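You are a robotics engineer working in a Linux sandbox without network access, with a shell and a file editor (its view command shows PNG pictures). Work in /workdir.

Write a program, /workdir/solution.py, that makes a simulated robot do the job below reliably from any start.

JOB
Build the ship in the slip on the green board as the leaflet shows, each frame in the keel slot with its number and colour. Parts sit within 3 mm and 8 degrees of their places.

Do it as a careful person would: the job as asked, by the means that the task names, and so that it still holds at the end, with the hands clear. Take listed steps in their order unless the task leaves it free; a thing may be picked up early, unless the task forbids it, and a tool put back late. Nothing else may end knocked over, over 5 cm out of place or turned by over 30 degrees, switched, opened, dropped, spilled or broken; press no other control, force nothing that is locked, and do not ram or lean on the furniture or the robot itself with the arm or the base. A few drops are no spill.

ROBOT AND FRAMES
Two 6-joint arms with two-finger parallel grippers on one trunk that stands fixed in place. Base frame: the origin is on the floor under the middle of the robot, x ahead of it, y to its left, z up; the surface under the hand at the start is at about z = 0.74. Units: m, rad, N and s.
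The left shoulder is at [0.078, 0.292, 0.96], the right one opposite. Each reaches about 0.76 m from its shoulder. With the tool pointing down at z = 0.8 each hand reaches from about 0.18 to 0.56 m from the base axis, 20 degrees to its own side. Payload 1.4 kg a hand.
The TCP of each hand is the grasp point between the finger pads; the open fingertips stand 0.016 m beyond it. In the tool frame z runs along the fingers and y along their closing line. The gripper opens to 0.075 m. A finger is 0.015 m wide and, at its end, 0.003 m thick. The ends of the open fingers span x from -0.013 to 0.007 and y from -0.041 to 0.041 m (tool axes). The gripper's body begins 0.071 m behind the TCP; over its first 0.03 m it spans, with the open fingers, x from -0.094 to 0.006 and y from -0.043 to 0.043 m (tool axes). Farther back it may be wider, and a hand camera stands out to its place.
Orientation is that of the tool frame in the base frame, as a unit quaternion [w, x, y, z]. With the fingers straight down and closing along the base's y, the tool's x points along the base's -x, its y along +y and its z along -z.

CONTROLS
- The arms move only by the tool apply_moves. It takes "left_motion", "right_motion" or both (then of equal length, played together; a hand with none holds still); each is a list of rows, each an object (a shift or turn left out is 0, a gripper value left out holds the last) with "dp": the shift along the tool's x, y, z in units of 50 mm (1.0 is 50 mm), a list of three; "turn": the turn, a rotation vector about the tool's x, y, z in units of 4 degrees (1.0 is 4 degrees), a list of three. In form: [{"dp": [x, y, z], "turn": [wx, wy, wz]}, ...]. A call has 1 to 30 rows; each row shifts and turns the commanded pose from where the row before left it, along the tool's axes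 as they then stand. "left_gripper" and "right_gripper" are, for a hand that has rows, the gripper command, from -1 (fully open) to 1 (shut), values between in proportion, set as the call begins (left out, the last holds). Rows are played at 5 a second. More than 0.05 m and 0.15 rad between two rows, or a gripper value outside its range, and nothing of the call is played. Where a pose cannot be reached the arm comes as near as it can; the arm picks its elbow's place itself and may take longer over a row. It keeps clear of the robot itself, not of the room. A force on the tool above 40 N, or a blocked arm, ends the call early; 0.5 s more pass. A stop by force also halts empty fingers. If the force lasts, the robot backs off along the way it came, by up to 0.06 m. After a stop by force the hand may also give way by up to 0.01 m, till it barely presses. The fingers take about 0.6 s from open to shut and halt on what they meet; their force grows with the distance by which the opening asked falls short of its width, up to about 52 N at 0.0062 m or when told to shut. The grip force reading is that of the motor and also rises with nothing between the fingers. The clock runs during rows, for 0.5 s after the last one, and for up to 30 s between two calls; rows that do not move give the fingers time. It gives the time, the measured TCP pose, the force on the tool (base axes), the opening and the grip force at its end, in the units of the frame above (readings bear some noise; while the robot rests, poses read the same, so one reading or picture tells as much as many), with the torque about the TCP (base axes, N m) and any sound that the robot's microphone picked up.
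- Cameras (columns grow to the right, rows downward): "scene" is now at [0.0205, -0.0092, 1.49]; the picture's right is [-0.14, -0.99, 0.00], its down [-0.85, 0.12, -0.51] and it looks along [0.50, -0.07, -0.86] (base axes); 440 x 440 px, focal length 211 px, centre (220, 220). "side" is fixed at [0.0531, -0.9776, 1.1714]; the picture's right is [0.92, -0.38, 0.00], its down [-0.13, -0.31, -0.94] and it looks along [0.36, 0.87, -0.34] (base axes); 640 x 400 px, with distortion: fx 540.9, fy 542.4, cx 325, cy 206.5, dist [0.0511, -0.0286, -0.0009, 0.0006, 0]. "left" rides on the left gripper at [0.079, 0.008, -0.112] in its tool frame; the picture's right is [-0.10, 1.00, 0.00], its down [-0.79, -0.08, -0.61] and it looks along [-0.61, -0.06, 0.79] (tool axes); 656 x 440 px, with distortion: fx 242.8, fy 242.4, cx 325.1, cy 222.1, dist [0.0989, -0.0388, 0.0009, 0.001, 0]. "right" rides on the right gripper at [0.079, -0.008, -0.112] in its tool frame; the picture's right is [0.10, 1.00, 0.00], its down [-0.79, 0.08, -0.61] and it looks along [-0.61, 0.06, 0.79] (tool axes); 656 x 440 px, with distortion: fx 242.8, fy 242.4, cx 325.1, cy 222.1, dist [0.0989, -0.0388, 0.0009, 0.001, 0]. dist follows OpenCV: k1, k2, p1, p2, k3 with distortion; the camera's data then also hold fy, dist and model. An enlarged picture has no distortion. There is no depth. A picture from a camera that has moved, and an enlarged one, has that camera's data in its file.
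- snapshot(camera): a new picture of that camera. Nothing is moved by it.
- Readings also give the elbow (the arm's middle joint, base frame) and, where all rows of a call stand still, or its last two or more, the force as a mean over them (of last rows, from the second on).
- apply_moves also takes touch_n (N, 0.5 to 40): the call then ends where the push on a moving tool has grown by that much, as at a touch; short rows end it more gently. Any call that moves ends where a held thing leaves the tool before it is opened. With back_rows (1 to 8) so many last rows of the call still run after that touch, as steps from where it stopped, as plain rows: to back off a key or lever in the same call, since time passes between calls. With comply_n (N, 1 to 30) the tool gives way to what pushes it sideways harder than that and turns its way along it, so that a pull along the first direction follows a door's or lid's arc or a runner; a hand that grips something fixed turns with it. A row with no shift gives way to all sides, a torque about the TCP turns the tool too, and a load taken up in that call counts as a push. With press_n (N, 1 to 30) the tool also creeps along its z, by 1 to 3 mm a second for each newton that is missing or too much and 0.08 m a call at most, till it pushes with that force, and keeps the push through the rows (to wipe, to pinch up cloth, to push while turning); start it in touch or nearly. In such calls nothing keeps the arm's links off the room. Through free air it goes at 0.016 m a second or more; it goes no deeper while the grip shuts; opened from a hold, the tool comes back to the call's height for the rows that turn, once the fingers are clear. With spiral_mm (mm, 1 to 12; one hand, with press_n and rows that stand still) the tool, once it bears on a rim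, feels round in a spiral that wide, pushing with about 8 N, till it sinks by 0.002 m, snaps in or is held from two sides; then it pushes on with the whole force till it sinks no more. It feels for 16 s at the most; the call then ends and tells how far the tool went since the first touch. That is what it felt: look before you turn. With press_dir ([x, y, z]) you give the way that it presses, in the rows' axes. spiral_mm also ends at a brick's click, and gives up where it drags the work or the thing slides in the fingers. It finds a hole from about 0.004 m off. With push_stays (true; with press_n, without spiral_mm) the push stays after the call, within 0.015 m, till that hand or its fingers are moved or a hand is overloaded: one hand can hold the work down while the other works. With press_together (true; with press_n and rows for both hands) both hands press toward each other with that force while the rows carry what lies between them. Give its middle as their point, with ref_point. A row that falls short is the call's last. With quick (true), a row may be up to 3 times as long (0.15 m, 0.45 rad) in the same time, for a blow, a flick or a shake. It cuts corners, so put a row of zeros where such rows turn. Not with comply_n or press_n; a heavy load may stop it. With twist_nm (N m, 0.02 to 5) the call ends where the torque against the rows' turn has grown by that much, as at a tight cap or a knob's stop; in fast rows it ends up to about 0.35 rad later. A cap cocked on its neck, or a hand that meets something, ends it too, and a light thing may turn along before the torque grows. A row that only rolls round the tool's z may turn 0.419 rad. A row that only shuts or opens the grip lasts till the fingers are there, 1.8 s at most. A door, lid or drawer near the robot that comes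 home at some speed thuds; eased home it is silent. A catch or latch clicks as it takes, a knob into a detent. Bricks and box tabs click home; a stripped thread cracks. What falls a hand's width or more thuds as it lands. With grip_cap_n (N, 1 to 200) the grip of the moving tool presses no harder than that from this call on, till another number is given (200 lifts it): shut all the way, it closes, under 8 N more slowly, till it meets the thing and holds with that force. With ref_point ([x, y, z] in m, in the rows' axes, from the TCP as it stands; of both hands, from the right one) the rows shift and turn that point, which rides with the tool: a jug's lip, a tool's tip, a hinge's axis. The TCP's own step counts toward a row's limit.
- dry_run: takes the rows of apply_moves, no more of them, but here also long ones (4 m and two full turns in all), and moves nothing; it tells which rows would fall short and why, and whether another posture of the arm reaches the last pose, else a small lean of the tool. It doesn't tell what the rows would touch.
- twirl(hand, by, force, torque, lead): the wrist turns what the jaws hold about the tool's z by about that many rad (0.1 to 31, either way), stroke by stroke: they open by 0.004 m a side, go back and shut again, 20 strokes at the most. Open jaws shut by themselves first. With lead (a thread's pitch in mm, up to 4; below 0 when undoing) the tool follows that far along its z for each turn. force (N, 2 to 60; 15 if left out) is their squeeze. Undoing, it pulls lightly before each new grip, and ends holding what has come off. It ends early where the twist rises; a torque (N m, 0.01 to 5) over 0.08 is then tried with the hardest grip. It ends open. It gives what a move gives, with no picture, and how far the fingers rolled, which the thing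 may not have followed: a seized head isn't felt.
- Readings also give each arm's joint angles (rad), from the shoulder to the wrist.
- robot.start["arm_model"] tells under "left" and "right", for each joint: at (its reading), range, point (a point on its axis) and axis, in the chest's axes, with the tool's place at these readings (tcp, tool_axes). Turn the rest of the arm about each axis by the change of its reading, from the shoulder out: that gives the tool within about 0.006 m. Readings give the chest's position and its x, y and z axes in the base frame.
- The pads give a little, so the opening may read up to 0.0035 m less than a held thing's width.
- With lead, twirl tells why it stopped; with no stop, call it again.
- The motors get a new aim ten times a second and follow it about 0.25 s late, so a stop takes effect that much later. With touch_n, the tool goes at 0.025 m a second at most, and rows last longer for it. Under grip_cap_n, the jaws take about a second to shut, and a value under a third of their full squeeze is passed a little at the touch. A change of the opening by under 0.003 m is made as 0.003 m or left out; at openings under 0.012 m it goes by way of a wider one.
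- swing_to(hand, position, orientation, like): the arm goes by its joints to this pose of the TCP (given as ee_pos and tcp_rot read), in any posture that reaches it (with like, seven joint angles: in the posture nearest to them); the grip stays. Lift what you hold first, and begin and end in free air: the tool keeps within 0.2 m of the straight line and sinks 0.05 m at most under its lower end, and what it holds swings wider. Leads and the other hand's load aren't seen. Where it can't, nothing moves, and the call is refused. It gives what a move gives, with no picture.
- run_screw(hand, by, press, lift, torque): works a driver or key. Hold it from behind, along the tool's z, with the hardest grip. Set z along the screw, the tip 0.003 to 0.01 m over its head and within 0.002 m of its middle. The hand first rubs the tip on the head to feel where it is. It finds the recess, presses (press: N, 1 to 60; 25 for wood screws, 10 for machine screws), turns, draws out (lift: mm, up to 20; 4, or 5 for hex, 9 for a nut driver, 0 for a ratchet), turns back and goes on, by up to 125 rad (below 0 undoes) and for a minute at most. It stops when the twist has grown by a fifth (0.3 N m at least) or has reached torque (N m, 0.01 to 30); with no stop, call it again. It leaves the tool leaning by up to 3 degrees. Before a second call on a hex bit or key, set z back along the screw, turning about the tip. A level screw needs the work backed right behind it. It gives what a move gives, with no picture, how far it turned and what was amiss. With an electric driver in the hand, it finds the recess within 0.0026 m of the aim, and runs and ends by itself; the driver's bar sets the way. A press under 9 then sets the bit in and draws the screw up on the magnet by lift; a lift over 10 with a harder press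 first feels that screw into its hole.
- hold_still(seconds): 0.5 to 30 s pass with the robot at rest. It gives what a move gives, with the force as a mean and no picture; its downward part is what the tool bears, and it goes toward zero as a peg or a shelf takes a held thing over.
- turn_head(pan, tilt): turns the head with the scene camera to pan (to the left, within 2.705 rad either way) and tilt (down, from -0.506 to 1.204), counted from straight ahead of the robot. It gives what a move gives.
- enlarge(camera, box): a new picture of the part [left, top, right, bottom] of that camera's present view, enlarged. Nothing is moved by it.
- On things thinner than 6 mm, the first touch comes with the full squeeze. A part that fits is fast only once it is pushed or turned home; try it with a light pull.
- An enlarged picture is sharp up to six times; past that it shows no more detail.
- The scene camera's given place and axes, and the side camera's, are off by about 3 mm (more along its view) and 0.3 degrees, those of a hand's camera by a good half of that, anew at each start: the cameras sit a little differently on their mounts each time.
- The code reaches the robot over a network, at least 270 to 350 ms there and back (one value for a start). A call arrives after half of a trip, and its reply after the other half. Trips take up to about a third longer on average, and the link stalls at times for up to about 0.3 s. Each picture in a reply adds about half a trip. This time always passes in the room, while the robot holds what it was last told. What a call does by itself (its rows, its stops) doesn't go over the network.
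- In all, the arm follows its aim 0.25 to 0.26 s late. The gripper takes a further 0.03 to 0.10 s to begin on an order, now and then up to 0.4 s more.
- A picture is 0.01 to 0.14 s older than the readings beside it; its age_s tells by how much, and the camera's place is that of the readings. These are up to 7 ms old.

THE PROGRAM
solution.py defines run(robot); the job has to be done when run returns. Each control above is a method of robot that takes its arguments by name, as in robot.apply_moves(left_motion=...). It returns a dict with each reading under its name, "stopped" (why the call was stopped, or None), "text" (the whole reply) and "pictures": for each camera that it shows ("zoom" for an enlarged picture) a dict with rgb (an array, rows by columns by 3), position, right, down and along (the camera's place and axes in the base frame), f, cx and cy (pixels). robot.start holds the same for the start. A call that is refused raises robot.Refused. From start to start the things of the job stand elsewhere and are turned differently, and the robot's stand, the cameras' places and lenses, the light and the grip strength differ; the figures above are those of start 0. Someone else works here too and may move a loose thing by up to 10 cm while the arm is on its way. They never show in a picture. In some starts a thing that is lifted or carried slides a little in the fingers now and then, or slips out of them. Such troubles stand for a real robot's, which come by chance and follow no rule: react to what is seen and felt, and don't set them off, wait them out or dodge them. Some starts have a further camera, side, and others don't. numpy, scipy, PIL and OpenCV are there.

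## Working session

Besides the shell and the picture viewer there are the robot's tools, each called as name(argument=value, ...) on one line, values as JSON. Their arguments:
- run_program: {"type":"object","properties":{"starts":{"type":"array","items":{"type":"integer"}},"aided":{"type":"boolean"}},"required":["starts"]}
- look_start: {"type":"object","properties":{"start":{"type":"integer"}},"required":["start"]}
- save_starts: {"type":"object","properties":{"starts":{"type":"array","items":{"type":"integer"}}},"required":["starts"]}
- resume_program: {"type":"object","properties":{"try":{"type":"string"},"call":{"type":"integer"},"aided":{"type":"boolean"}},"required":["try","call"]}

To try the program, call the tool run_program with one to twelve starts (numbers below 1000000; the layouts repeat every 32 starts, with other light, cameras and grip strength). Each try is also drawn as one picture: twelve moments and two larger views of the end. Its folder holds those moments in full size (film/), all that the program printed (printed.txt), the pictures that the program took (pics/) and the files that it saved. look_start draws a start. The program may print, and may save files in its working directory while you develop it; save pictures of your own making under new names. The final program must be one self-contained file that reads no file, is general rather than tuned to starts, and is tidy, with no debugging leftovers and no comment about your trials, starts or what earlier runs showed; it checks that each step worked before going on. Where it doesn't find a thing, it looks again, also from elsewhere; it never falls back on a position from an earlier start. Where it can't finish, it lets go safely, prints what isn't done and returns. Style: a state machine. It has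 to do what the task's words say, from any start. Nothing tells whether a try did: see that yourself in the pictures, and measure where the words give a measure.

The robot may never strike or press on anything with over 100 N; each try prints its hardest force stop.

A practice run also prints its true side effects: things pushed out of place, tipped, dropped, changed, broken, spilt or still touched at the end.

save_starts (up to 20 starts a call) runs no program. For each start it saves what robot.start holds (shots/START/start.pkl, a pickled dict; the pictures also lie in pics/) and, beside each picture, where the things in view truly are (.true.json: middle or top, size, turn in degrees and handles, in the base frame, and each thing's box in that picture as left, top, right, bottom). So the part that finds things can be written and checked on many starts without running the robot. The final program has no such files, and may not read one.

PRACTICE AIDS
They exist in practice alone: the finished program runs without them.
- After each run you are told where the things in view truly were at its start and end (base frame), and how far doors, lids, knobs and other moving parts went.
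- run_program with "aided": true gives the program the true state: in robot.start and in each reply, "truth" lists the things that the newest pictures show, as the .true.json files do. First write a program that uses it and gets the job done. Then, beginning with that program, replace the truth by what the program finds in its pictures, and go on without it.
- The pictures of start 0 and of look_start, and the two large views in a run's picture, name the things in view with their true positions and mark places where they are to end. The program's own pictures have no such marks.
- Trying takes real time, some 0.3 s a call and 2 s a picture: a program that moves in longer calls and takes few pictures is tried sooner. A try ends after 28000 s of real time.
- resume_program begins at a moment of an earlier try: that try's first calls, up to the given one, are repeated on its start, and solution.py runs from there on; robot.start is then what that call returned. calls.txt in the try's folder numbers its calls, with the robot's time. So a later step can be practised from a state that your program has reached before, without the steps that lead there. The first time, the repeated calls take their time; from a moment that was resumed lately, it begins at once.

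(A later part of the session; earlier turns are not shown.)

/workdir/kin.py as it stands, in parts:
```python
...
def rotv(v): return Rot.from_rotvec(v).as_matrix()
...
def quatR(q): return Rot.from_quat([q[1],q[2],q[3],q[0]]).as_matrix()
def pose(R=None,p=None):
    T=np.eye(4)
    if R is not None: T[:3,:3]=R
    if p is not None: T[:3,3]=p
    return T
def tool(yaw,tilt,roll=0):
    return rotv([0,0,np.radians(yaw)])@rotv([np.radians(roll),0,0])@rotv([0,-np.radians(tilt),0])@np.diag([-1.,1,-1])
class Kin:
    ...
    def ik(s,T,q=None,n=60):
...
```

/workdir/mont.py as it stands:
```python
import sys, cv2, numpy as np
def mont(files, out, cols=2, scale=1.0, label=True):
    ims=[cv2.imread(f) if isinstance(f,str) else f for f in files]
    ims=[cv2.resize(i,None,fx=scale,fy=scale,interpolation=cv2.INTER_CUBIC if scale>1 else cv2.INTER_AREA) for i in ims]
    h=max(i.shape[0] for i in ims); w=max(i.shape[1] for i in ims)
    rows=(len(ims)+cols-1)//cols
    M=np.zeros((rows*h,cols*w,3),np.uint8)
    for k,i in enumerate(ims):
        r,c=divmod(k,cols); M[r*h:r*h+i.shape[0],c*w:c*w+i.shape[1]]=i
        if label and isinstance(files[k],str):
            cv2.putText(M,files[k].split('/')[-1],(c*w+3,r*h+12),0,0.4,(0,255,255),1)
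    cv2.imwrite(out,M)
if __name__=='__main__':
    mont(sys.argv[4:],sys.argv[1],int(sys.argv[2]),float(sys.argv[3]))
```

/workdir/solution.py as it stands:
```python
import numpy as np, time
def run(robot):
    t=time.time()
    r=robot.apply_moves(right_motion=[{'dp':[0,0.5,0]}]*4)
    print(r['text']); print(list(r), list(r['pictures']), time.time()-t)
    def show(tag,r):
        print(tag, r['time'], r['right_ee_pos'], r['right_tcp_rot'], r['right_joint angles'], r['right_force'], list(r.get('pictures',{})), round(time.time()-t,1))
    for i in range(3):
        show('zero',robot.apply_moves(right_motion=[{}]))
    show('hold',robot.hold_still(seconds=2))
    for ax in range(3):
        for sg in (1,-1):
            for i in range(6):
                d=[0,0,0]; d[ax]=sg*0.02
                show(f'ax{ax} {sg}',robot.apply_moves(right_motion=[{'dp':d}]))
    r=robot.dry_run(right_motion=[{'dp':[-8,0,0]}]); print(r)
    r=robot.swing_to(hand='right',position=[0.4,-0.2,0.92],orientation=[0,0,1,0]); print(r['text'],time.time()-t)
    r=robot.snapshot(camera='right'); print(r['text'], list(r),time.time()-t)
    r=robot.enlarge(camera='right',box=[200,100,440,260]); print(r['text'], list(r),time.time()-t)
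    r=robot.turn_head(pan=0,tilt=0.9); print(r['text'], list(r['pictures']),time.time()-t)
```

run_program(starts=[1])

```text
start 1: the program ran to its end; ended at 50 s after 46 calls; force stops 0; side effects: none; picture: runs/004_start1/film.png
truly, at the start (base frame, m): plywood keel middle [0.38, -0.046, 0.783], turned -90.0 degrees; number one frame middle [0.42, 0.319, 0.773], turned -90.0 degrees; number two frame middle [0.56, 0.273, 0.773], turned -90.0 degrees; number three frame middle [0.42, 0.227, 0.773], turned -90.0 degrees; number four frame middle [0.56, 0.365, 0.773], turned -90.0 degrees; number five frame middle [0.42, 0.365, 0.773], turned -90.0 degrees; number six frame middle [0.56, 0.227, 0.773], turned -90.0 degrees; number seven frame middle [0.42, 0.273, 0.773], turned -90.0 degrees; number eight frame middle [0.56, 0.319, 0.773], turned -90.0 degrees; number nine frame middle [0.56, 0.181, 0.773], turned -90.0 degrees; aft deck middle [0.648, -0.351, 0.755], turned -29.0 degrees; fore deck middle [0.48, -0.348, 0.755], turned -90.0 degrees; white deckhouse middle [0.401, -0.276, 0.759], turned -112.0 degrees; cargo grating middle [0.307, -0.467, 0.754], turned 12.0 degrees; brass capstan middle [0.41, -0.442, 0.756], turned 111.0 degrees; water cask middle [0.35, -0.181, 0.755], turned -113.0 degrees
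truly, at the end (base frame, m): plywood keel middle [0.38, -0.046, 0.783], turned -90.0 degrees; number one frame middle [0.42, 0.319, 0.773], turned -90.0 degrees; number two frame middle [0.56, 0.273, 0.773], turned -90.0 degrees; number three frame middle [0.42, 0.227, 0.773], turned -90.0 degrees; number four frame middle [0.56, 0.365, 0.773], turned -90.0 degrees; number five frame middle [0.42, 0.365, 0.773], turned -90.0 degrees; number six frame middle [0.56, 0.227, 0.773], turned -90.0 degrees; number seven frame middle [0.42, 0.273, 0.773], turned -90.0 degrees; number eight frame middle [0.56, 0.319, 0.773], turned -90.0 degrees; number nine frame middle [0.56, 0.181, 0.773], turned -90.0 degrees; aft deck middle [0.648, -0.351, 0.755], turned -29.0 degrees; fore deck middle [0.48, -0.348, 0.755], turned -90.0 degrees; white deckhouse middle [0.401, -0.276, 0.759], turned -112.0 degrees; cargo grating middle [0.307, -0.467, 0.754], turned 12.0 degrees; brass capstan middle [0.41, -0.442, 0.756], turned 111.0 degrees; water cask middle [0.35, -0.181, 0.755], turned -113.0 degrees
0.3367, 0.9577] [0.0, 0.002, 1.0, -0.004] [-0.133, -0.009, 0.0, 1.923, 1.225, 1.578, -0.129] [-1.0, 0.6, -0.4] [] 26.7
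ax2 -1 44.5 [0.2832, -0.3362, 0.9595] [0.001, 0.001, 1.0, -0.004] [-0.131, -0.007, 0.0, 1.915, 1.232, 1.578, -0.129] [-0.3, -0.2, -1.7] [] 27.3
ax2 -1 45.6 [0.283, -0.3365, 0.9596] [0.001, 0.002, 1.0, -0.004] [-0.133, -0.009, 0.0, 1.915, 1.232, 1.578, -0.129] [0.0, 0.0, -0.8] [] 27.9
{'stopped': None, 'text': 'right hand would fall short: row 1 (row 1: joint 4 at its end (1 is at the shoulder); short by 0.216 m and 0.0 rad; no clear posture reaches the last pose from here)', 'right hand would fall short': 'row 1 (row 1: joint 4 at its end (1 is at the shoulder); short by 0.216 m and 0.0 rad; no clear posture reaches the last pose from here)', 'pictures': {}}
time: 47.3
left_ee_pos: [0.2396, 0.4899, 0.964]
left_tcp_rot: [-0.001, -0.003, 1.0, 0.007]
left_force: [0.1, 0.1, -0.7]
left_torque: [0.01, 0.02, 0.03]
left_grip_width: 0.075
left_grasp_force: 0.0
left_joint angles: [-0.698, 0.077, 0.0, 1.808, 1.248, 1.583, -0.693]
left_elbow: [0.0909, 0.326, 1.223]
right_ee_pos: [0.399, -0.2001, 0.9201]
right_tcp_rot: [0.002, -0.002, 1.0, 0.002]
right_force: [-5.3, -1.3, -2.2]
right_torque: [0.03, -0.03, 0.08]
right_grip_width: 0.075
right_grasp_force: 0.0
right_joint angles: [0.255, 0.492, 0.0, 1.447, 1.199, 1.569, 0.251]
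right_elbow: [0.2, -0.2631, 1.193]
chest position: [0.0, 0.0, 0.96]
chest axes: [[1.0, 0.0001, 0.0], [-0.0001, 1.0, 0.0], [0.0, 0.0, 1.0]]
head pan, tilt: [-0.12, 0.853] 28.94611954689026
taken ['stopped', 'text', 'taken', 'pictures'] 29.751071453094482
2.80 times; it has an f, cx and cy of its own ['stopped', 'text', '2.80 times; it has an f, cx and cy of its own', 'pictures'] 30.38745403289795
time: 49.9
left_ee_pos: [0.2399, 0.4896, 0.964]
left_tcp_rot: [-0.001, -0.003, 1.0, 0.007]
left_force: [-0.2, -0.2, -0.8]
left_torque: [0.03, 0.02, -0.01]
left_grip_width: 0.075
left_grasp_force: 0.1
left_joint angles: [-0.696, 0.077, 0.0, 1.808, 1.248, 1.583, -0.693]
left_elbow: [0.0909, 0.326, 1.223]
right_ee_pos: [0.3994, -0.1998, 0.9206]
right_tcp_rot: [0.002, -0.002, 1.0, 0.002]
right_force: [-1.4, -0.9, 0.2]
right_torque: [0.01, -0.02, 0.02]
right_grip_width: 0.075
right_grasp_force: 0.0
right_joint angles: [0.257, 0.492, 0.0, 1.445, 1.197, 1.569, 0.25]
right_elbow: [0.2, -0.2631, 1.193]
chest position: [0.0, 0.0, 0.96]
chest axes: [[1.0, 0.0, 0.0], [0.0, 1.0, 0.0], [0.0, 0.0, 1.0]]
head pan, tilt: [0.002, 0.901] [] 31.238473415374756
```

```bash
cd /workdir; cat runs/004_start1/printed.txt | head -62; ls runs/004_start1/pics
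```

```text
time: 1.5
left_ee_pos: [0.2399, 0.4895, 0.9639]
left_tcp_rot: [-0.002, -0.002, 1.0, 0.007]
left_force: [0.8, 0.3, 0.5]
left_torque: [0.0, 0.03, 0.0]
left_grip_width: 0.075
left_grasp_force: 0.1
left_joint angles: [-0.696, 0.077, 0.0, 1.808, 1.248, 1.583, -0.693]
left_elbow: [0.0909, 0.326, 1.223]
right_ee_pos: [0.2854, -0.3401, 0.9609]
right_tcp_rot: [0.002, 0.0, 1.0, -0.003]
right_force: [1.1, -0.7, 0.2]
right_torque: [0.03, -0.04, 0.03]
right_grip_width: 0.075
right_grasp_force: 0.0
right_joint angles: [-0.145, 0.0, 0.0, 1.901, 1.236, 1.578, -0.143]
right_elbow: [0.08, -0.3031, 1.2239]
right joints allow a turn about the tool's z of: [2.269, -1.92]
chest position: [0.0, 0.0, 0.96]
chest axes: [[1.0, 0.0, 0.0], [0.0, 1.0, 0.0], [0.0, 0.0, 1.0]]
head pan, tilt: [-0.12, 0.853]
['stopped', 'text', 'time', 'left_ee_pos', 'left_tcp_rot', 'left_force', 'left_torque', 'left_grip_width', 'left_grasp_force', 'left_joint angles', 'left_elbow', 'right_ee_pos', 'right_tcp_rot', 'right_force', 'right_torque', 'right_grip_width', 'right_grasp_force', 'right_joint angles', 'right_elbow', "right joints allow a turn about the tool's z of", 'chest position', 'chest axes', 'head pan, tilt', 'pictures'] [] 0.8355998992919922
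zero 2.6 [0.2849, -0.3397, 0.961] [0.001, 0.001, 1.0, -0.003] [-0.143, 0.0, 0.0, 1.901, 1.239, 1.578, -0.141] [0.0, 0.3, 0.4] [] 1.4
zero 3.6 [0.2849, -0.3397, 0.961] [0.001, 0.001, 1.0, -0.003] [-0.143, 0.0, 0.0, 1.901, 1.239, 1.578, -0.141] [0.4, 0.1, -0.1] [] 1.9
zero 4.7 [0.2849, -0.3397, 0.961] [0.001, 0.001, 1.0, -0.003] [-0.143, 0.0, 0.0, 1.901, 1.239, 1.578, -0.141] [-0.2, 0.3, -0.3] [] 2.5
hold 7.5 [0.2849, -0.3397, 0.961] [0.001, 0.001, 1.0, -0.003] [-0.143, 0.0, 0.0, 1.901, 1.239, 1.578, -0.141] [0.9, 0.0, 0.7] [] 4.0
ax0 1 8.6 [0.2846, -0.3393, 0.9614] [0.002, 0.001, 1.0, -0.003] [-0.141, -0.002, 0.0, 1.901, 1.239, 1.578, -0.141] [0.4, 0.1, 0.2] [] 4.6
ax0 1 9.7 [0.2829, -0.3389, 0.9607] [0.001, 0.001, 1.0, -0.003] [-0.141, -0.007, 0.0, 1.909, 1.237, 1.578, -0.14] [1.2, -0.9, 0.2] [] 5.2
ax0 1 10.7 [0.2808, -0.3387, 0.9608] [0.0, 0.001, 1.0, -0.004] [-0.141, -0.014, 0.0, 1.916, 1.237, 1.578, -0.14] [0.1, 0.4, -0.1] [] 5.7
ax0 1 11.8 [0.2797, -0.3387, 0.9606] [0.0, 0.001, 1.0, -0.004] [-0.143, -0.017, 0.0, 1.922, 1.237, 1.578, -0.14] [0.3, -0.4, 0.4] [] 6.3
ax0 1 12.8 [0.2793, -0.3383, 0.9614] [0.001, 0.001, 1.0, -0.004] [-0.141, -0.023, 0.0, 1.922, 1.239, 1.578, -0.14] [0.3, -0.7, -0.2] [] 6.9
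ax0 1 13.9 [0.2775, -0.3382, 0.961] [0.0, 0.002, 1.0, -0.004] [-0.141, -0.028, 0.0, 1.929, 1.239, 1.578, -0.14] [0.5, -0.6, 0.7] [] 7.8
ax0 -1 14.9 [0.2771, -0.3385, 0.9611] [-0.001, 0.003, 1.0, -0.003] [-0.143, -0.028, 0.0, 1.929, 1.241, 1.578, -0.138] [-2.0, 0.7, -1.8] [] 8.5
ax0 -1 16.0 [0.2779, -0.3377, 0.9611] [0.0, 0.001, 1.0, -0.004] [-0.14, -0.026, 0.0, 1.927, 1.241, 1.578, -0.136] [-0.4, -0.3, -0.1] [] 9.3
ax0 -1 17.1 [0.2782, -0.3369, 0.9617] [0.0, 0.001, 1.0, -0.004] [-0.136, -0.026, 0.0, 1.923, 1.243, 1.578, -0.134] [-2.0, -0.8, -1.7] [] 10.1
ax0 -1 18.1 [0.2793, -0.337, 0.9613] [0.0, 0.001, 1.0, -0.004] [-0.136, -0.019, 0.0, 1.92, 1.241, 1.578, -0.134] [-1.3, -0.6, 0.5] [] 10.8
ax0 -1 19.1 [0.281, -0.3374, 0.961] [-0.001, 0.001, 1.0, -0.003] [-0.136, -0.012, 0.0, 1.915, 1.241, 1.578, -0.136] [-1.0, -0.9, -0.2] [] 11.5
ax0 -1 20.2 [0.281, -0.3373, 0.961] [-0.001, 0.001, 1.0, -0.003] [-0.136, -0.012, 0.0, 1.915, 1.241, 1.578, -0.136] [-0.1, 0.1, -0.9] [] 12.2
ax1 1 21.2 [0.2811, -0.3361, 0.9608] [-0.002, 0.0, 1.0, -0.003] [-0.131, -0.012, 0.0, 1.915, 1.241, 1.578, -0.131] [-0.9, -0.3, -0.1] [] 12.9
ax1 1 22.3 [0.2812, -0.3347, 0.961] [-0.002, 0.001, 1.0, -0.003] [-0.127, -0.012, 0.0, 1.915, 1.241, 1.578, -0.126] [-0.4, 0.0, -1.3] [] 13.6
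ax1 1 23.4 [0.2822, -0.3347, 0.9615] [0.0, 0.001, 1.0, -0.003] [-0.127, -0.012, 0.0, 1.911, 1.243, 1.578, -0.126] [-1.6, 0.0, -0.5] [] 14.3
ax1 1 24.4 [0.2825, -0.3336, 0.9615] [0.0, 0.001, 1.0, -0.003] [-0.122, -0.012, 0.0, 1.911, 1.243, 1.578, -0.12] [-1.7, -0.1, 0.4] [] 15.1
ax1 1 25.5 [0.2828, -0.3327, 0.9614] [0.001, 0.001, 1.0, -0.003] [-0.119, -0.012, 0.0, 1.911, 1.239, 1.578, -0.117] [0.5, 0.2, 0.6] [] 15.8
ax1 1 26.5 [0.2829, -0.3313, 0.9613] [0.001, 0.001, 1.0, -0.003] [-0.113, -0.012, 0.0, 1.911, 1.239, 1.578, -0.112] [0.3, -0.3, -0.4] [] 16.6
ax1 -1 27.6 [0.2827, -0.3321, 0.9615] [0.001, 0.002, 1.0, -0.003] [-0.117, -0.012, 0.0, 1.911, 1.241, 1.578, -0.113] [0.3, 0.4, -0.7] [] 17.4
ax1 -1 28.6 [0.2826, -0.3322, 0.9615] [0.001, 0.003, 1.0, -0.004] [-0.117, -0.012, 0.0, 1.911, 1.241, 1.578, -0.113] [0.5, 0.1, -0.3] [] 18.1
ax1 -1 29.7 [0.2827, -0.3331, 0.9614] [0.001, 0.003, 1.0, -0.004] [-0.12, -0.012, 0.0, 1.911, 1.241, 1.578, -0.115] [-0.6, 0.4, -0.4] [] 18.9
ax1 -1 30.8 [0.2824, -0.3342, 0.9615] [0.001, 0.003, 1.0, -0.004] [-0.126, -0.012, 0.0, 1.911, 1.241, 1.578, -0.119] [-0.8, 0.1, 0.3] [] 19.5
ax1 -1 31.8 [0.2823, -0.3345, 0.9615] [0.001, 0.003, 1.0, -0.004] [-0.126, -0.012, 0.0, 1.911, 1.241, 1.578, -0.12] [1.2, -0.2, -0.4] [] 20.2
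ax1 -1 32.9 [0.2821, -0.3355, 0.962] [0.0, 0.003, 1.0, -0.004] [-0.129, -0.012, 0.0, 1.909, 1.243, 1.578, -0.122] [0.0, -0.9, -0.1] [] 20.8
ax2 1 33.9 [0.2826, -0.3362, 0.9615] [0.001, 0.003, 1.0, -0.004] [-0.131, -0.01, 0.0, 1.909, 1.241, 1.578, -0.126] [0.4, 1.1, 0.9] [] 21.5
ax2 1 35.0 [0.2826, -0.3359, 0.9614] [0.0, 0.003, 1.0, -0.003] [-0.131, -0.01, 0.0, 1.909, 1.241, 1.578, -0.126] [0.3, 0.6, -0.1] [] 22.2
ax2 1 36.0 [0.2825, -0.3364, 0.9602] [0.001, 0.003, 1.0, -0.003] [-0.133, -0.01, 0.0, 1.913, 1.237, 1.578, -0.127] [-0.5, 0.8, 0.7] [] 22.8
ax2 1 37.1 [0.2828, -0.3366, 0.9594] [0.001, 0.003, 1.0, -0.003] [-0.133, -0.01, 0.0, 1.916, 1.23, 1.578, -0.127] [0.6, 0.6, 1.3] [] 23.3
ax2 1 38.1 [0.283, -0.3369, 0.959] [0.002, 0.002, 1.0, -0.004] [-0.134, -0.01, 0.0, 1.918, 1.229, 1.578, -0.129] [-0.9, -0.7, 1.0] [] 23.8
ax2 1 39.2 [0.2831, -0.3365, 0.9571] [0.002, 0.002, 1.0, -0.004] [-0.133, -0.01, 0.0, 1.925, 1.222, 1.578, -0.129] [2.1, -0.5, 2.2] [] 24.4
ax2 -1 40.3 [0.2825, -0.3368, 0.9566] [0.001, 0.002, 1.0, -0.004] [-0.134, -0.009, 0.0, 1.927, 1.22, 1.578, -0.129] [-0.4, 0.3, 0.9] [] 25.1
ax2 -1 41.3 [0.2827, -0.3368, 0.9566] [0.0, 0.002, 1.0, -0.004] [-0.134, -0.009, 0.0, 1.927, 1.222, 1.578, -0.129] [-1.8, 0.1, -0.5] [] 25.6
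ax2 -1 42.4 [0.2831, -0.3368, 0.9574] [0.001, 0.002, 1.0, -0.004] [-0.134, -0.009, 0.0, 1.923, 1.223, 1.578, -0.129] [-0.5, 0.6, -0.5] [] 26.2
ax2 -1 43.5 [0.2826, -0.3367, 0.9577] [0.0, 0.002, 1.0, -0.004] [-0.133, -0.009, 0.0, 1.923, 1.225, 1.578, -0.129] [-1.0, 0.6, -0.4] [] 26.7
ax2 -1 44.5 [0.2832, -0.3362, 0.9595] [0.001, 0.001, 1.0, -0.004] [-0.131, -0.007, 0.0, 1.915, 1.232, 1.578, -0.129] [-0.3, -0.2, -1.7] [] 27.3
ax2 -1 45.6 [0.283, -0.3365, 0.9596] [0.001, 0.002, 1.0, -0.004] [-0.133, -0.009, 0.0, 1.915, 1.232, 1.578, -0.129] [0.0, 0.0, -0.8] [] 27.9
000_left.json
000_left.png
000_right.json
000_right.png
000_scene.json
000_scene.png
000_side.json
000_side.png
052_right.json
052_right.png
053_zoom.json
053_zoom.png
```

```bash
cd /workdir; cat > cam.py <<'E'
import numpy as np, cv2, json
from kin import *
class Pic:
    def __init__(s,d):
        if isinstance(d,str):
            f=d; d=json.load(open(f.replace('.png','.json'))); d['rgb']=cv2.imread(f)[:,:,::-1].copy()
        s.rgb=d['rgb']; R=np.array([d['right'],d['down'],d['along']]).T
        u,_,vt=np.linalg.svd(R); s.T=pose(u@vt,d['position'])
        s.f=d['f']; s.fy=d.get('fy',s.f); s.cx=d['cx']; s.cy=d['cy']; s.dist=np.array(d.get('dist',[0]*5),float)
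    def proj(s,P):
        Q=(np.asarray(P)-s.T[:3,3])@s.T[:3,:3]
        z=np.maximum(Q[...,2],1e-4); x=Q[...,0]/z;y=Q[...,1]/z
        k1,k2,p1,p2,k3=s.dist; r2=x*x+y*y; r2c=np.minimum(r2,3)
        g=1+k1*r2c+k2*r2c**2
        xd=x*g+2*p1*x*y+p2*(r2+2*x*x); yd=y*g+p1*(r2+2*y*y)+2*p2*x*y
        return np.stack([s.f*xd+s.cx-.5,s.fy*yd+s.cy-.5],-1)
    def ortho(s,o,u,v,w,h,res):
        a,b=np.meshgrid((np.arange(int(w/res))+.5)*res,(np.arange(int(h/res))+.5)*res)
        P=np.array(o)+a[...,None]*np.array(u)+b[...,None]*np.array(v)
        m=s.proj(P).astype(np.float32)
        return cv2.remap(s.rgb,m[...,0],m[...,1],cv2.INTER_CUBIC)
def save(f,rgb): cv2.imwrite(f,np.ascontiguousarray(rgb[:,:,::-1]))
E
python3 - <<'E'
from cam import *
M=None
for k in (2,3,4):
    p=Pic(f'runs/003_start1/pics/00{k}_zoom.png')
    o=p.ortho([0.75,0.45,0.745],[0,-1,0],[-1,0,0],1.0,0.5,0.0005)
    M=o if M is None else np.where(M.sum(2,keepdims=True)>0,M,o)
M=M.copy()
for y in np.arange(0.4,-0.55,-0.1): cv2.putText(M,f'|{y:.1f}',(int((0.45-y)/0.0005)-2,15),0,0.5,(255,0,255),1)
for x in np.arange(0.3,0.75,0.05): cv2.putText(M,f'_{x:.2f}',(0,int((0.75-x)/0.0005)),0,0.5,(255,0,255),1)
save('v/a.png',M)
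E
```

```text
(no output)
```

View /workdir/v/a.png

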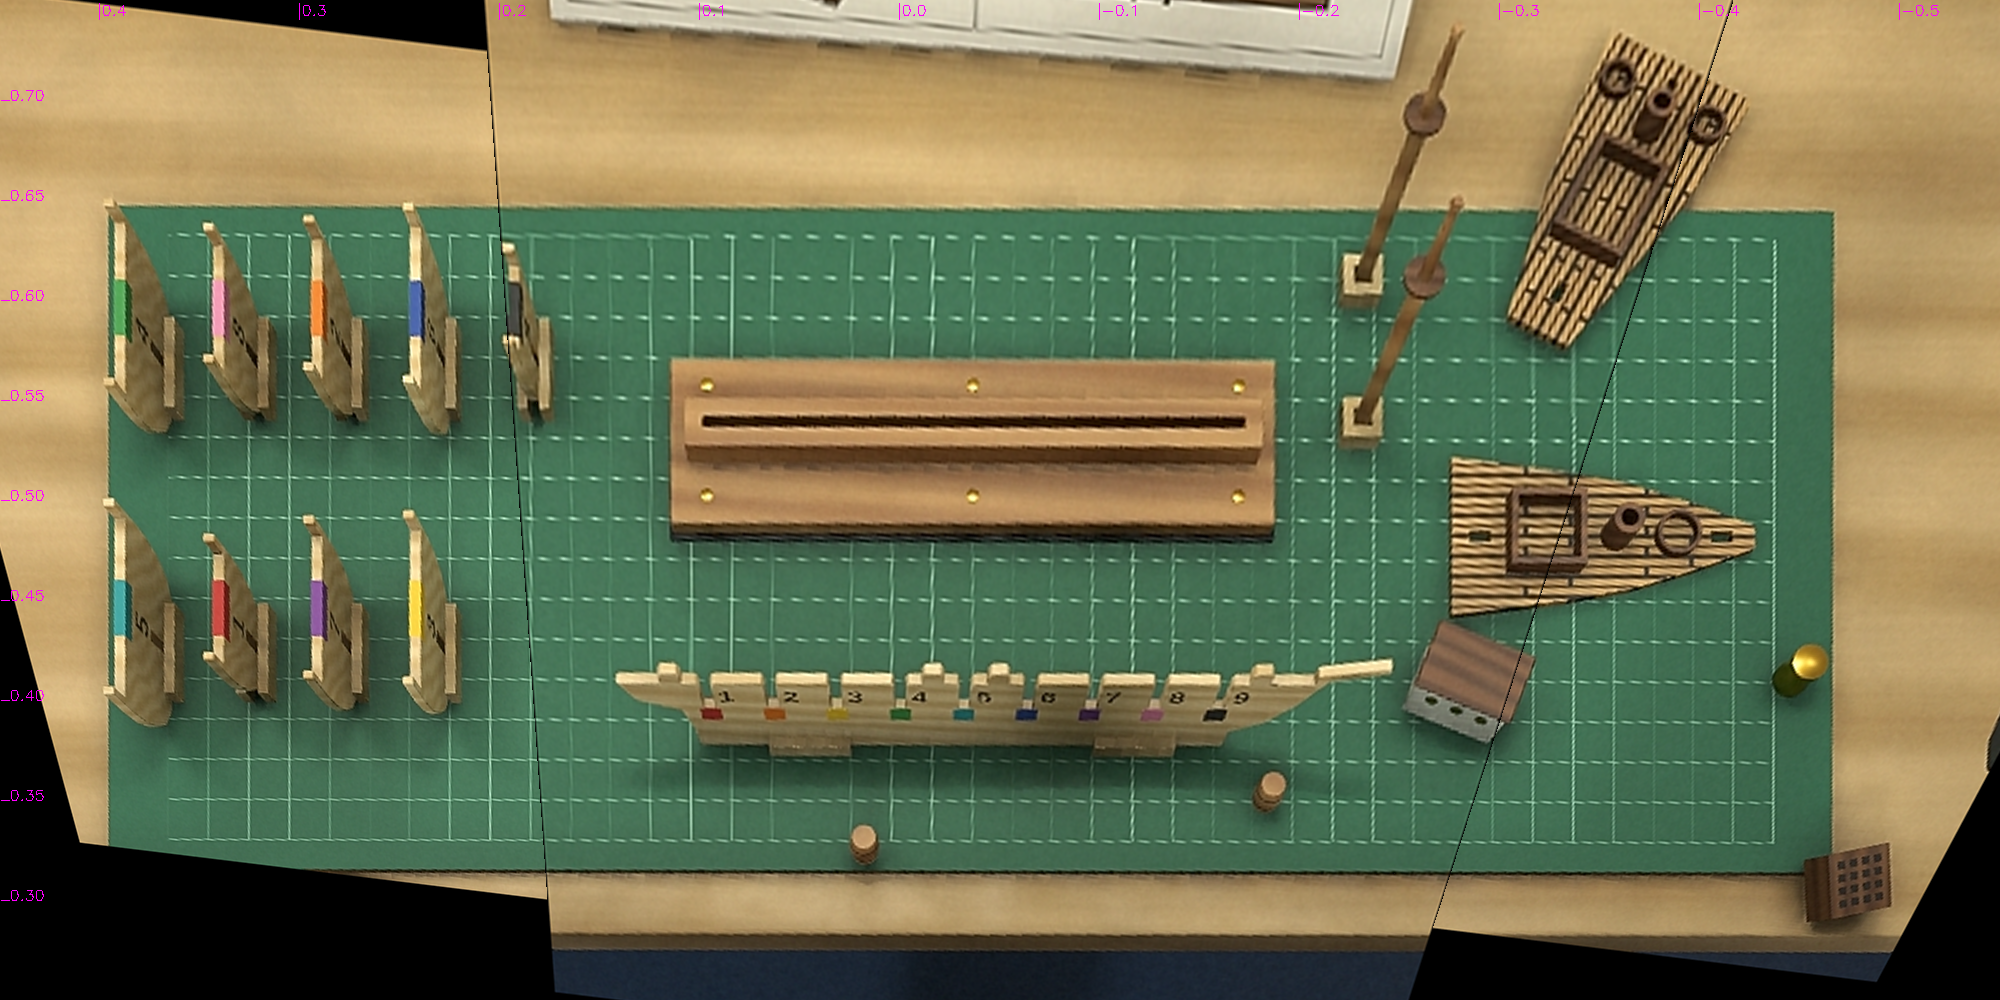

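```bash
cd /workdir; cat > plan1.py <<'E'
from kin import *
import json
d=pickle.load(open('shots/7/start.pkl','rb'))
K={h:Kin(d,h) for h in ['left','right']}
def mount(h):
    p=d['pictures'][h]; C=pose(np.array([p['right'],p['down'],p['along']]).T,p['position'])
    return np.linalg.inv(pose(quatR(d[h+'_tcp_rot']),d[h+'_ee_pos']))@C
M={h:mount(h) for h in K}
O=np.array([0.37,-0.086,0.745])
views=[('left',[-.14,.06,.04],0,30,.25),('left',[-.14,-.02,.04],-20,35,.25),('right',[-.14,-.1,.04],0,30,.25),
('left',[0,.08,.02],-20,75,.27),('right',[0,-.08,.02],20,75,.27),('left',[0,.13,.02],-70,35,.28),
('right',[-.04,-.31,.0],0,80,.27),('right',[.1,-.31,.0],0,65,.27),('right',[-.04,-.31,.0],30,35,.28),('right',[.1,-.31,.0],0,35,.28),
('right',[.04,-.194,.07],0,20,.25),('right',[-.04,-.186,.01],10,50,.25),
('left',[-.1,.26,.03],60,35,.22),('left',[.04,.22,.03],60,35,.22),('left',[-.1,.33,.03],0,70,.27),('left',[.04,.31,.03],0,60,.27),('left',[-.055,.204,.01],0,35,.24),
('right',[-.2,-.385,.01],-10,70,.27),('left',[-.14,.12,.06],-20,70,.24),('right',[-.14,-.12,.06],20,70,.24),('left',[.3,0,.12],-20,35,.25)]
out=[]
for h,t,az,el,dist in views:
    t=O+t
    best=None
    for off in (15,20,10,25):
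        dirv=rotv([0,0,np.radians(az)])@np.array([np.cos(np.radians(el)),0,-np.sin(np.radians(el))])
        R=tool(az,90-el-37.6+off)
        T=pose(R,t-dirv*dist-R@M[h][:3,3])
        q,e=K[h].ik(T)
        if e<1e-3: best=(T,q);break
    print(h,np.round(t,3),az,el,None if best is None else (np.round(best[0][:3,3],3),np.round(best[1],2)))
    if best: 
        T=best[0]; x,y,z,w=Rot.from_matrix(T[:3,:3]).as_quat(); out.append((h,T[:3,3].round(4).tolist(),np.round([w,x,y,z],4).tolist(),t.round(4).tolist()))
open('solution.py','w').write('''import numpy as np
V=%r
def run(robot):
    last=None
    for h,p,q,t in sorted(V,key=lambda v:v[0]):
        if last and last!=h:
            robot.swing_to(hand=last,position=[0.25,0.45,1.05],orientation=[0,0,1,0])
        if last is None: robot.swing_to(hand='right',position=[0.25,-0.45,1.05],orientation=[0,0,1,0])
        last=h
        try:
            robot.swing_to(hand=h,position=[p[0],p[1],max(p[2],0.98)],orientation=q)
            r=robot.swing_to(hand=h,position=p,orientation=q)
        except robot.Refused as e:
            print('refused',h,p,e); continue
        r=robot.hold_still(seconds=0.5)
        c=robot.snapshot(camera=h)['pictures'][h]
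        v=np.array(t)-c['position']; z=v@c['along']
        u,w=c['cx']+c['f']*(v@c['right'])/z,c['cy']+c['f']*(v@c['down'])/z
        robot.enlarge(camera=h,box=[int(u-100),int(w-67),int(u+100),int(w+67)])
        print(h,t,r[h+'_ee_pos'],r[h+'_tcp_rot'],r[h+'_joint angles'])
        robot.swing_to(hand=h,position=[p[0],p[1],max(p[2],0.98)],orientation=q)
'''%out)
E
python3 plan1.py
```

```text
left [ 0.23  -0.026  0.785] 0 30 (array([ 0.144, -0.034,  0.869]), array([1.52, 0.32, 1.93, 0.85, 2.22, 1.5 ]))
left [ 0.23  -0.106  0.785] -20 35 (array([ 0.153, -0.087,  0.876]), array([1.45, 0.38, 1.82, 0.67, 2.07, 1.03]))
right [ 0.23  -0.186  0.785] 0 30 (array([ 0.144, -0.178,  0.869]), array([ 1.42, -0.58,  2.71,  0.9 ,  2.22,  1.39]))
left [ 0.37  -0.006  0.765] -20 75 (array([ 0.38 , -0.018,  0.917]), array([0.75, 0.94, 0.69, 1.47, 1.59, 0.4 ]))
right [ 0.37  -0.166  0.765] 20 75 (array([ 0.361, -0.16 ,  0.905]), array([0.42, 0.56, 1.44, 1.28, 1.56, 0.07]))
left [0.37  0.044 0.765] -70 35 (array([0.327, 0.138, 0.873]), array([ 0.43,  0.01,  2.3 ,  0.42,  1.18, -0.71]))
right [ 0.33  -0.396  0.745] 0 80 (array([ 0.336, -0.388,  0.885]), array([-0.24,  0.49,  1.66,  1.21,  1.62, -0.24]))
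right [ 0.47  -0.396  0.745] 0 65 (array([ 0.44 , -0.388,  0.882]), array([-0.21,  0.63,  1.38,  1.09,  1.56, -0.21]))
right [ 0.33  -0.396  0.745] 30 35 (array([ 0.237, -0.44 ,  0.854]), array([-0.9 , -0.12,  2.47,  0.69,  1.01, -1.4 ]))
right [ 0.47  -0.396  0.745] 0 35 (array([ 0.367, -0.388,  0.854]), array([-0.33,  0.01,  2.4 ,  0.19,  1.4 , -0.28]))
right [ 0.41  -0.28   0.815] 0 20 (array([ 0.311, -0.272,  0.883]), array([ 0.18, -0.58,  2.81,  0.09,  1.7 ,  0.12]))
right [ 0.33  -0.272  0.755] 10 50 (array([ 0.277, -0.273,  0.864]), array([ 0.12, -0.22,  2.49,  0.57,  1.56, -0.05]))
left [0.27  0.174 0.775] 60 35 (array([0.25 , 0.123, 0.849]), array([0.93, 0.23, 2.14, 1.03, 2.08, 2.05]))
left [0.41  0.134 0.775] 60 35 (array([0.39 , 0.083, 0.849]), array([0.71, 0.62, 1.55, 1.09, 2.13, 1.79]))
left [0.27  0.244 0.775] 0 70 (array([0.251, 0.236, 0.914]), array([ 0.26, -0.03,  2.13,  1.08,  1.56,  0.26]))
left [0.41  0.224 0.775] 0 60 (array([0.367, 0.216, 0.908]), array([0.25, 0.26, 1.81, 0.95, 1.6 , 0.25]))
left [0.315 0.118 0.755] 0 35 (array([0.245, 0.11 , 0.84 ]), array([ 0.96, -0.06,  2.51,  0.35,  2.03,  0.88]))
right [ 0.17  -0.471  0.755] -10 70 (array([ 0.153, -0.46 ,  0.894]), array([-0.86, -0.12,  2.3 ,  1.  ,  1.6 , -0.69]))
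left [0.23  0.034 0.805] -20 70 (array([0.219, 0.029, 0.915]), array([0.95, 0.35, 1.67, 1.15, 1.55, 0.6 ]))
right [ 0.23  -0.206  0.805] 20 70 (array([ 0.219, -0.201,  0.915]), array([ 0.51, -0.08,  2.17,  1.1 ,  1.56,  0.16]))
left [ 0.67  -0.086  0.865] -20 35 None
```

run_program(starts=[7])

```text
start 7: the program crashed; ended at 0 s after 1 calls; force stops 0; side effects: none; picture: runs/005_start7/film.png
truly, at the start (base frame, m): plywood keel middle [0.23, -0.096, 0.783], turned -90.0 degrees; number one frame middle [0.27, 0.269, 0.773], turned -90.0 degrees; number two frame middle [0.41, 0.223, 0.773], turned -90.0 degrees; number three frame middle [0.27, 0.177, 0.773], turned -90.0 degrees; number four frame middle [0.41, 0.315, 0.773], turned -90.0 degrees; number five frame middle [0.27, 0.315, 0.773], turned -90.0 degrees; number six frame middle [0.41, 0.177, 0.773], turned -90.0 degrees; number seven frame middle [0.27, 0.223, 0.773], turned -90.0 degrees; number eight frame middle [0.41, 0.269, 0.773], turned -90.0 degrees; number nine frame middle [0.41, 0.131, 0.773], turned -90.0 degrees; aft deck middle [0.469, -0.395, 0.755], turned 144.0 degrees; fore deck middle [0.33, -0.398, 0.755], turned -90.0 degrees; white deckhouse middle [0.167, -0.471, 0.759], turned -155.0 degrees; cargo grating middle [0.333, -0.272, 0.755], turned -97.0 degrees; brass capstan middle [0.418, -0.268, 0.756], turned -173.0 degrees; water cask middle [0.315, 0.118, 0.755], turned -32.0 degrees
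truly, at the end (base frame, m): plywood keel middle [0.23, -0.096, 0.783], turned -90.0 degrees; number one frame middle [0.27, 0.269, 0.773], turned -90.0 degrees; number two frame middle [0.41, 0.223, 0.773], turned -90.0 degrees; number three frame middle [0.27, 0.177, 0.773], turned -90.0 degrees; number four frame middle [0.41, 0.315, 0.773], turned -90.0 degrees; number five frame middle [0.27, 0.315, 0.773], turned -90.0 degrees; number six frame middle [0.41, 0.177, 0.773], turned -90.0 degrees; number seven frame middle [0.27, 0.223, 0.773], turned -90.0 degrees; number eight frame middle [0.41, 0.269, 0.773], turned -90.0 degrees; number nine frame middle [0.41, 0.131, 0.773], turned -90.0 degrees; aft deck middle [0.469, -0.395, 0.755], turned 144.0 degrees; fore deck middle [0.33, -0.398, 0.755], turned -90.0 degrees; white deckhouse middle [0.167, -0.471, 0.759], turned -155.0 degrees; cargo grating middle [0.333, -0.272, 0.755], turned -97.0 degrees; brass capstan middle [0.418, -0.268, 0.756], turned -173.0 degrees; water cask middle [0.315, 0.118, 0.755], turned -32.0 degrees
Traceback (most recent call last):
  File "solution.py", line 8, in run
    if last is None: robot.swing_to(hand='right',position=[0.25,-0.45,1.05],orientation=[0,0,1,0])
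                     ~~~~~~~~~~~~~~^^^^^^^^^^^^^^^^^^^^^^^^^^^^^^^^^^^^^^^^^^^^^^^^^^^^^^^^^^^^^^^
Refused: it found no way there; nothing moved
```

```bash
cd /workdir; sed -i 's/1\.05\]/0.97]/g; s/max(p\[2\],0.98)/max(p[2],0.93)/g' plan1.py; python3 plan1.py >/dev/null
```

```text
(no output)
```

run_program(starts=[7])

```text
start 7: the program ran to its end; ended at 118 s after 110 calls; force stops 0; side effects: none; picture: runs/006_start7/film.png
truly, at the start (base frame, m): plywood keel middle [0.23, -0.096, 0.783], turned -90.0 degrees; number one frame middle [0.27, 0.269, 0.773], turned -90.0 degrees; number two frame middle [0.41, 0.223, 0.773], turned -90.0 degrees; number three frame middle [0.27, 0.177, 0.773], turned -90.0 degrees; number four frame middle [0.41, 0.315, 0.773], turned -90.0 degrees; number five frame middle [0.27, 0.315, 0.773], turned -90.0 degrees; number six frame middle [0.41, 0.177, 0.773], turned -90.0 degrees; number seven frame middle [0.27, 0.223, 0.773], turned -90.0 degrees; number eight frame middle [0.41, 0.269, 0.773], turned -90.0 degrees; number nine frame middle [0.41, 0.131, 0.773], turned -90.0 degrees; aft deck middle [0.469, -0.395, 0.755], turned 144.0 degrees; fore deck middle [0.33, -0.398, 0.755], turned -90.0 degrees; white deckhouse middle [0.167, -0.471, 0.759], turned -155.0 degrees; cargo grating middle [0.333, -0.272, 0.755], turned -97.0 degrees; brass capstan middle [0.418, -0.268, 0.756], turned -173.0 degrees; water cask middle [0.315, 0.118, 0.755], turned -32.0 degrees
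truly, at the end (base frame, m): plywood keel middle [0.23, -0.096, 0.783], turned -90.0 degrees; number one frame middle [0.27, 0.269, 0.773], turned -90.0 degrees; number two frame middle [0.41, 0.223, 0.773], turned -90.0 degrees; number three frame middle [0.27, 0.177, 0.773], turned -90.0 degrees; number four frame middle [0.41, 0.315, 0.773], turned -90.0 degrees; number five frame middle [0.27, 0.315, 0.773], turned -90.0 degrees; number six frame middle [0.41, 0.177, 0.773], turned -90.0 degrees; number seven frame middle [0.27, 0.223, 0.773], turned -90.0 degrees; number eight frame middle [0.41, 0.269, 0.773], turned -90.0 degrees; number nine frame middle [0.41, 0.131, 0.773], turned -90.0 degrees; aft deck middle [0.469, -0.395, 0.755], turned 144.0 degrees; fore deck middle [0.33, -0.398, 0.755], turned -90.0 degrees; white deckhouse middle [0.167, -0.471, 0.759], turned -155.0 degrees; cargo grating middle [0.333, -0.272, 0.755], turned -97.0 degrees; brass capstan middle [0.418, -0.268, 0.756], turned -173.0 degrees; water cask middle [0.315, 0.118, 0.755], turned -32.0 degrees
refused left [0.1437, -0.0341, 0.869] it found no way there; nothing moved
refused left [0.1533, -0.0867, 0.8762] it found no way there; nothing moved
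left [0.37, -0.006, 0.765] [0.3813, -0.0168, 0.9164] [0.021, 0.17, 0.985, -0.003] [0.747, 0.946, 0.0, 0.689, 1.47, 1.59, 0.405]
left [0.37, 0.044, 0.765] [0.3282, 0.1381, 0.8752] [0.228, 0.549, 0.788, -0.157] [0.428, 0.003, 0.0, 2.29, 0.428, 1.185, -0.707]
left [0.27, 0.174, 0.775] [0.2492, 0.1226, 0.8509] [0.236, -0.467, 0.841, 0.139] [0.932, 0.218, 0.0, 2.136, 1.023, 2.079, 2.009]
left [0.41, 0.134, 0.775] [0.3898, 0.0817, 0.8501] [0.239, -0.481, 0.832, 0.138] [0.712, 0.621, 0.0, 1.541, 1.096, 2.119, 1.794]
left [0.27, 0.244, 0.775] [0.2515, 0.2362, 0.9152] [-0.02, 0.0, 1.0, 0.001] [0.258, -0.033, 0.0, 2.126, 1.089, 1.562, 0.26]
left [0.41, 0.224, 0.775] [0.3672, 0.2144, 0.9104] [0.065, -0.001, 0.998, -0.002] [0.251, 0.253, 0.0, 1.803, 0.96, 1.599, 0.251]
left [0.315, 0.118, 0.755] [0.2453, 0.108, 0.8421] [0.28, -0.002, 0.96, -0.004] [0.962, -0.066, 0.0, 2.505, 0.349, 2.021, 0.881]
left [0.23, 0.034, 0.805] [0.2189, 0.0286, 0.9181] [-0.02, 0.173, 0.985, 0.002] [0.948, 0.349, 0.0, 1.669, 1.155, 1.545, 0.6]
refused right [0.1441, -0.1776, 0.8694] it found no way there; nothing moved
right [0.37, -0.166, 0.765] [0.3621, -0.1608, 0.9078] [-0.06, -0.177, 0.982, -0.013] [0.421, 0.546, 0.0, 1.442, 1.276, 1.567, 0.065]
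right [0.33, -0.396, 0.745] [0.3364, -0.389, 0.8872] [-0.107, 0.003, 0.994, -0.001] [-0.244, 0.482, 0.0, 1.658, 1.21, 1.625, -0.234]
right [0.47, -0.396, 0.745] [0.4396, -0.3895, 0.8832] [0.022, 0.0, 1.0, -0.002] [-0.211, 0.628, 0.0, 1.377, 1.094, 1.564, -0.211]
right [0.33, -0.396, 0.745] [0.238, -0.4424, 0.8556] [0.268, -0.252, 0.927, 0.067] [-0.897, -0.119, 0.0, 2.464, 0.695, 1.019, -1.4]
right [0.47, -0.396, 0.745] [0.3687, -0.3877, 0.8559] [0.281, 0.0, 0.96, -0.001] [-0.33, 0.012, 0.0, 2.393, 0.19, 1.395, -0.283]
right [0.41, -0.28, 0.815] [0.311, -0.2717, 0.8847] [0.403, 0.002, 0.915, 0.0] [0.178, -0.578, 0.0, 2.801, 0.098, 1.703, 0.126]
right [0.33, -0.272, 0.755] [0.28, -0.2725, 0.866] [0.154, -0.085, 0.984, 0.013] [0.122, -0.216, 0.0, 2.477, 0.572, 1.557, -0.047]
right [0.17, -0.471, 0.755] [0.1537, -0.4599, 0.8954] [-0.02, 0.086, 0.996, 0.001] [-0.864, -0.124, 0.0, 2.293, 1.002, 1.599, -0.691]
right [0.23, -0.206, 0.805] [0.2197, -0.2009, 0.9162] [-0.021, -0.172, 0.985, -0.004] [0.51, -0.082, 0.0, 2.168, 1.098, 1.564, 0.164]
```

```bash
cd /workdir; ls runs/006_start7/pics/*.png | xargs -n1 basename | tr '\n' ' '; python3 mont.py v/a.png 3 1.0 $(ls runs/006_start7/pics/*zoom.png | head -9);  python3 mont.py v/b.png 3 1.0 $(ls runs/006_start7/pics/*zoom.png | tail -n +10) $(ls runs/006_start7/pics/*right.png | sed -n 3p)
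```

```text
000_left.png 000_right.png 000_scene.png 000_side.png 010_left.png 011_zoom.png 018_left.png 019_zoom.png 025_left.png 026_zoom.png 032_left.png 033_zoom.png 039_left.png 040_zoom.png 046_left.png 047_zoom.png 053_left.png 054_zoom.png 060_left.png 061_zoom.png 071_right.png 072_zoom.png 078_right.png 079_zoom.png 085_right.png 086_zoom.png 092_right.png 093_zoom.png 099_right.png 100_zoom.png 106_right.png 107_zoom.png 113_right.png 114_zoom.png 120_right.png 121_zoom.png 127_right.png 128_zoom.png 
```

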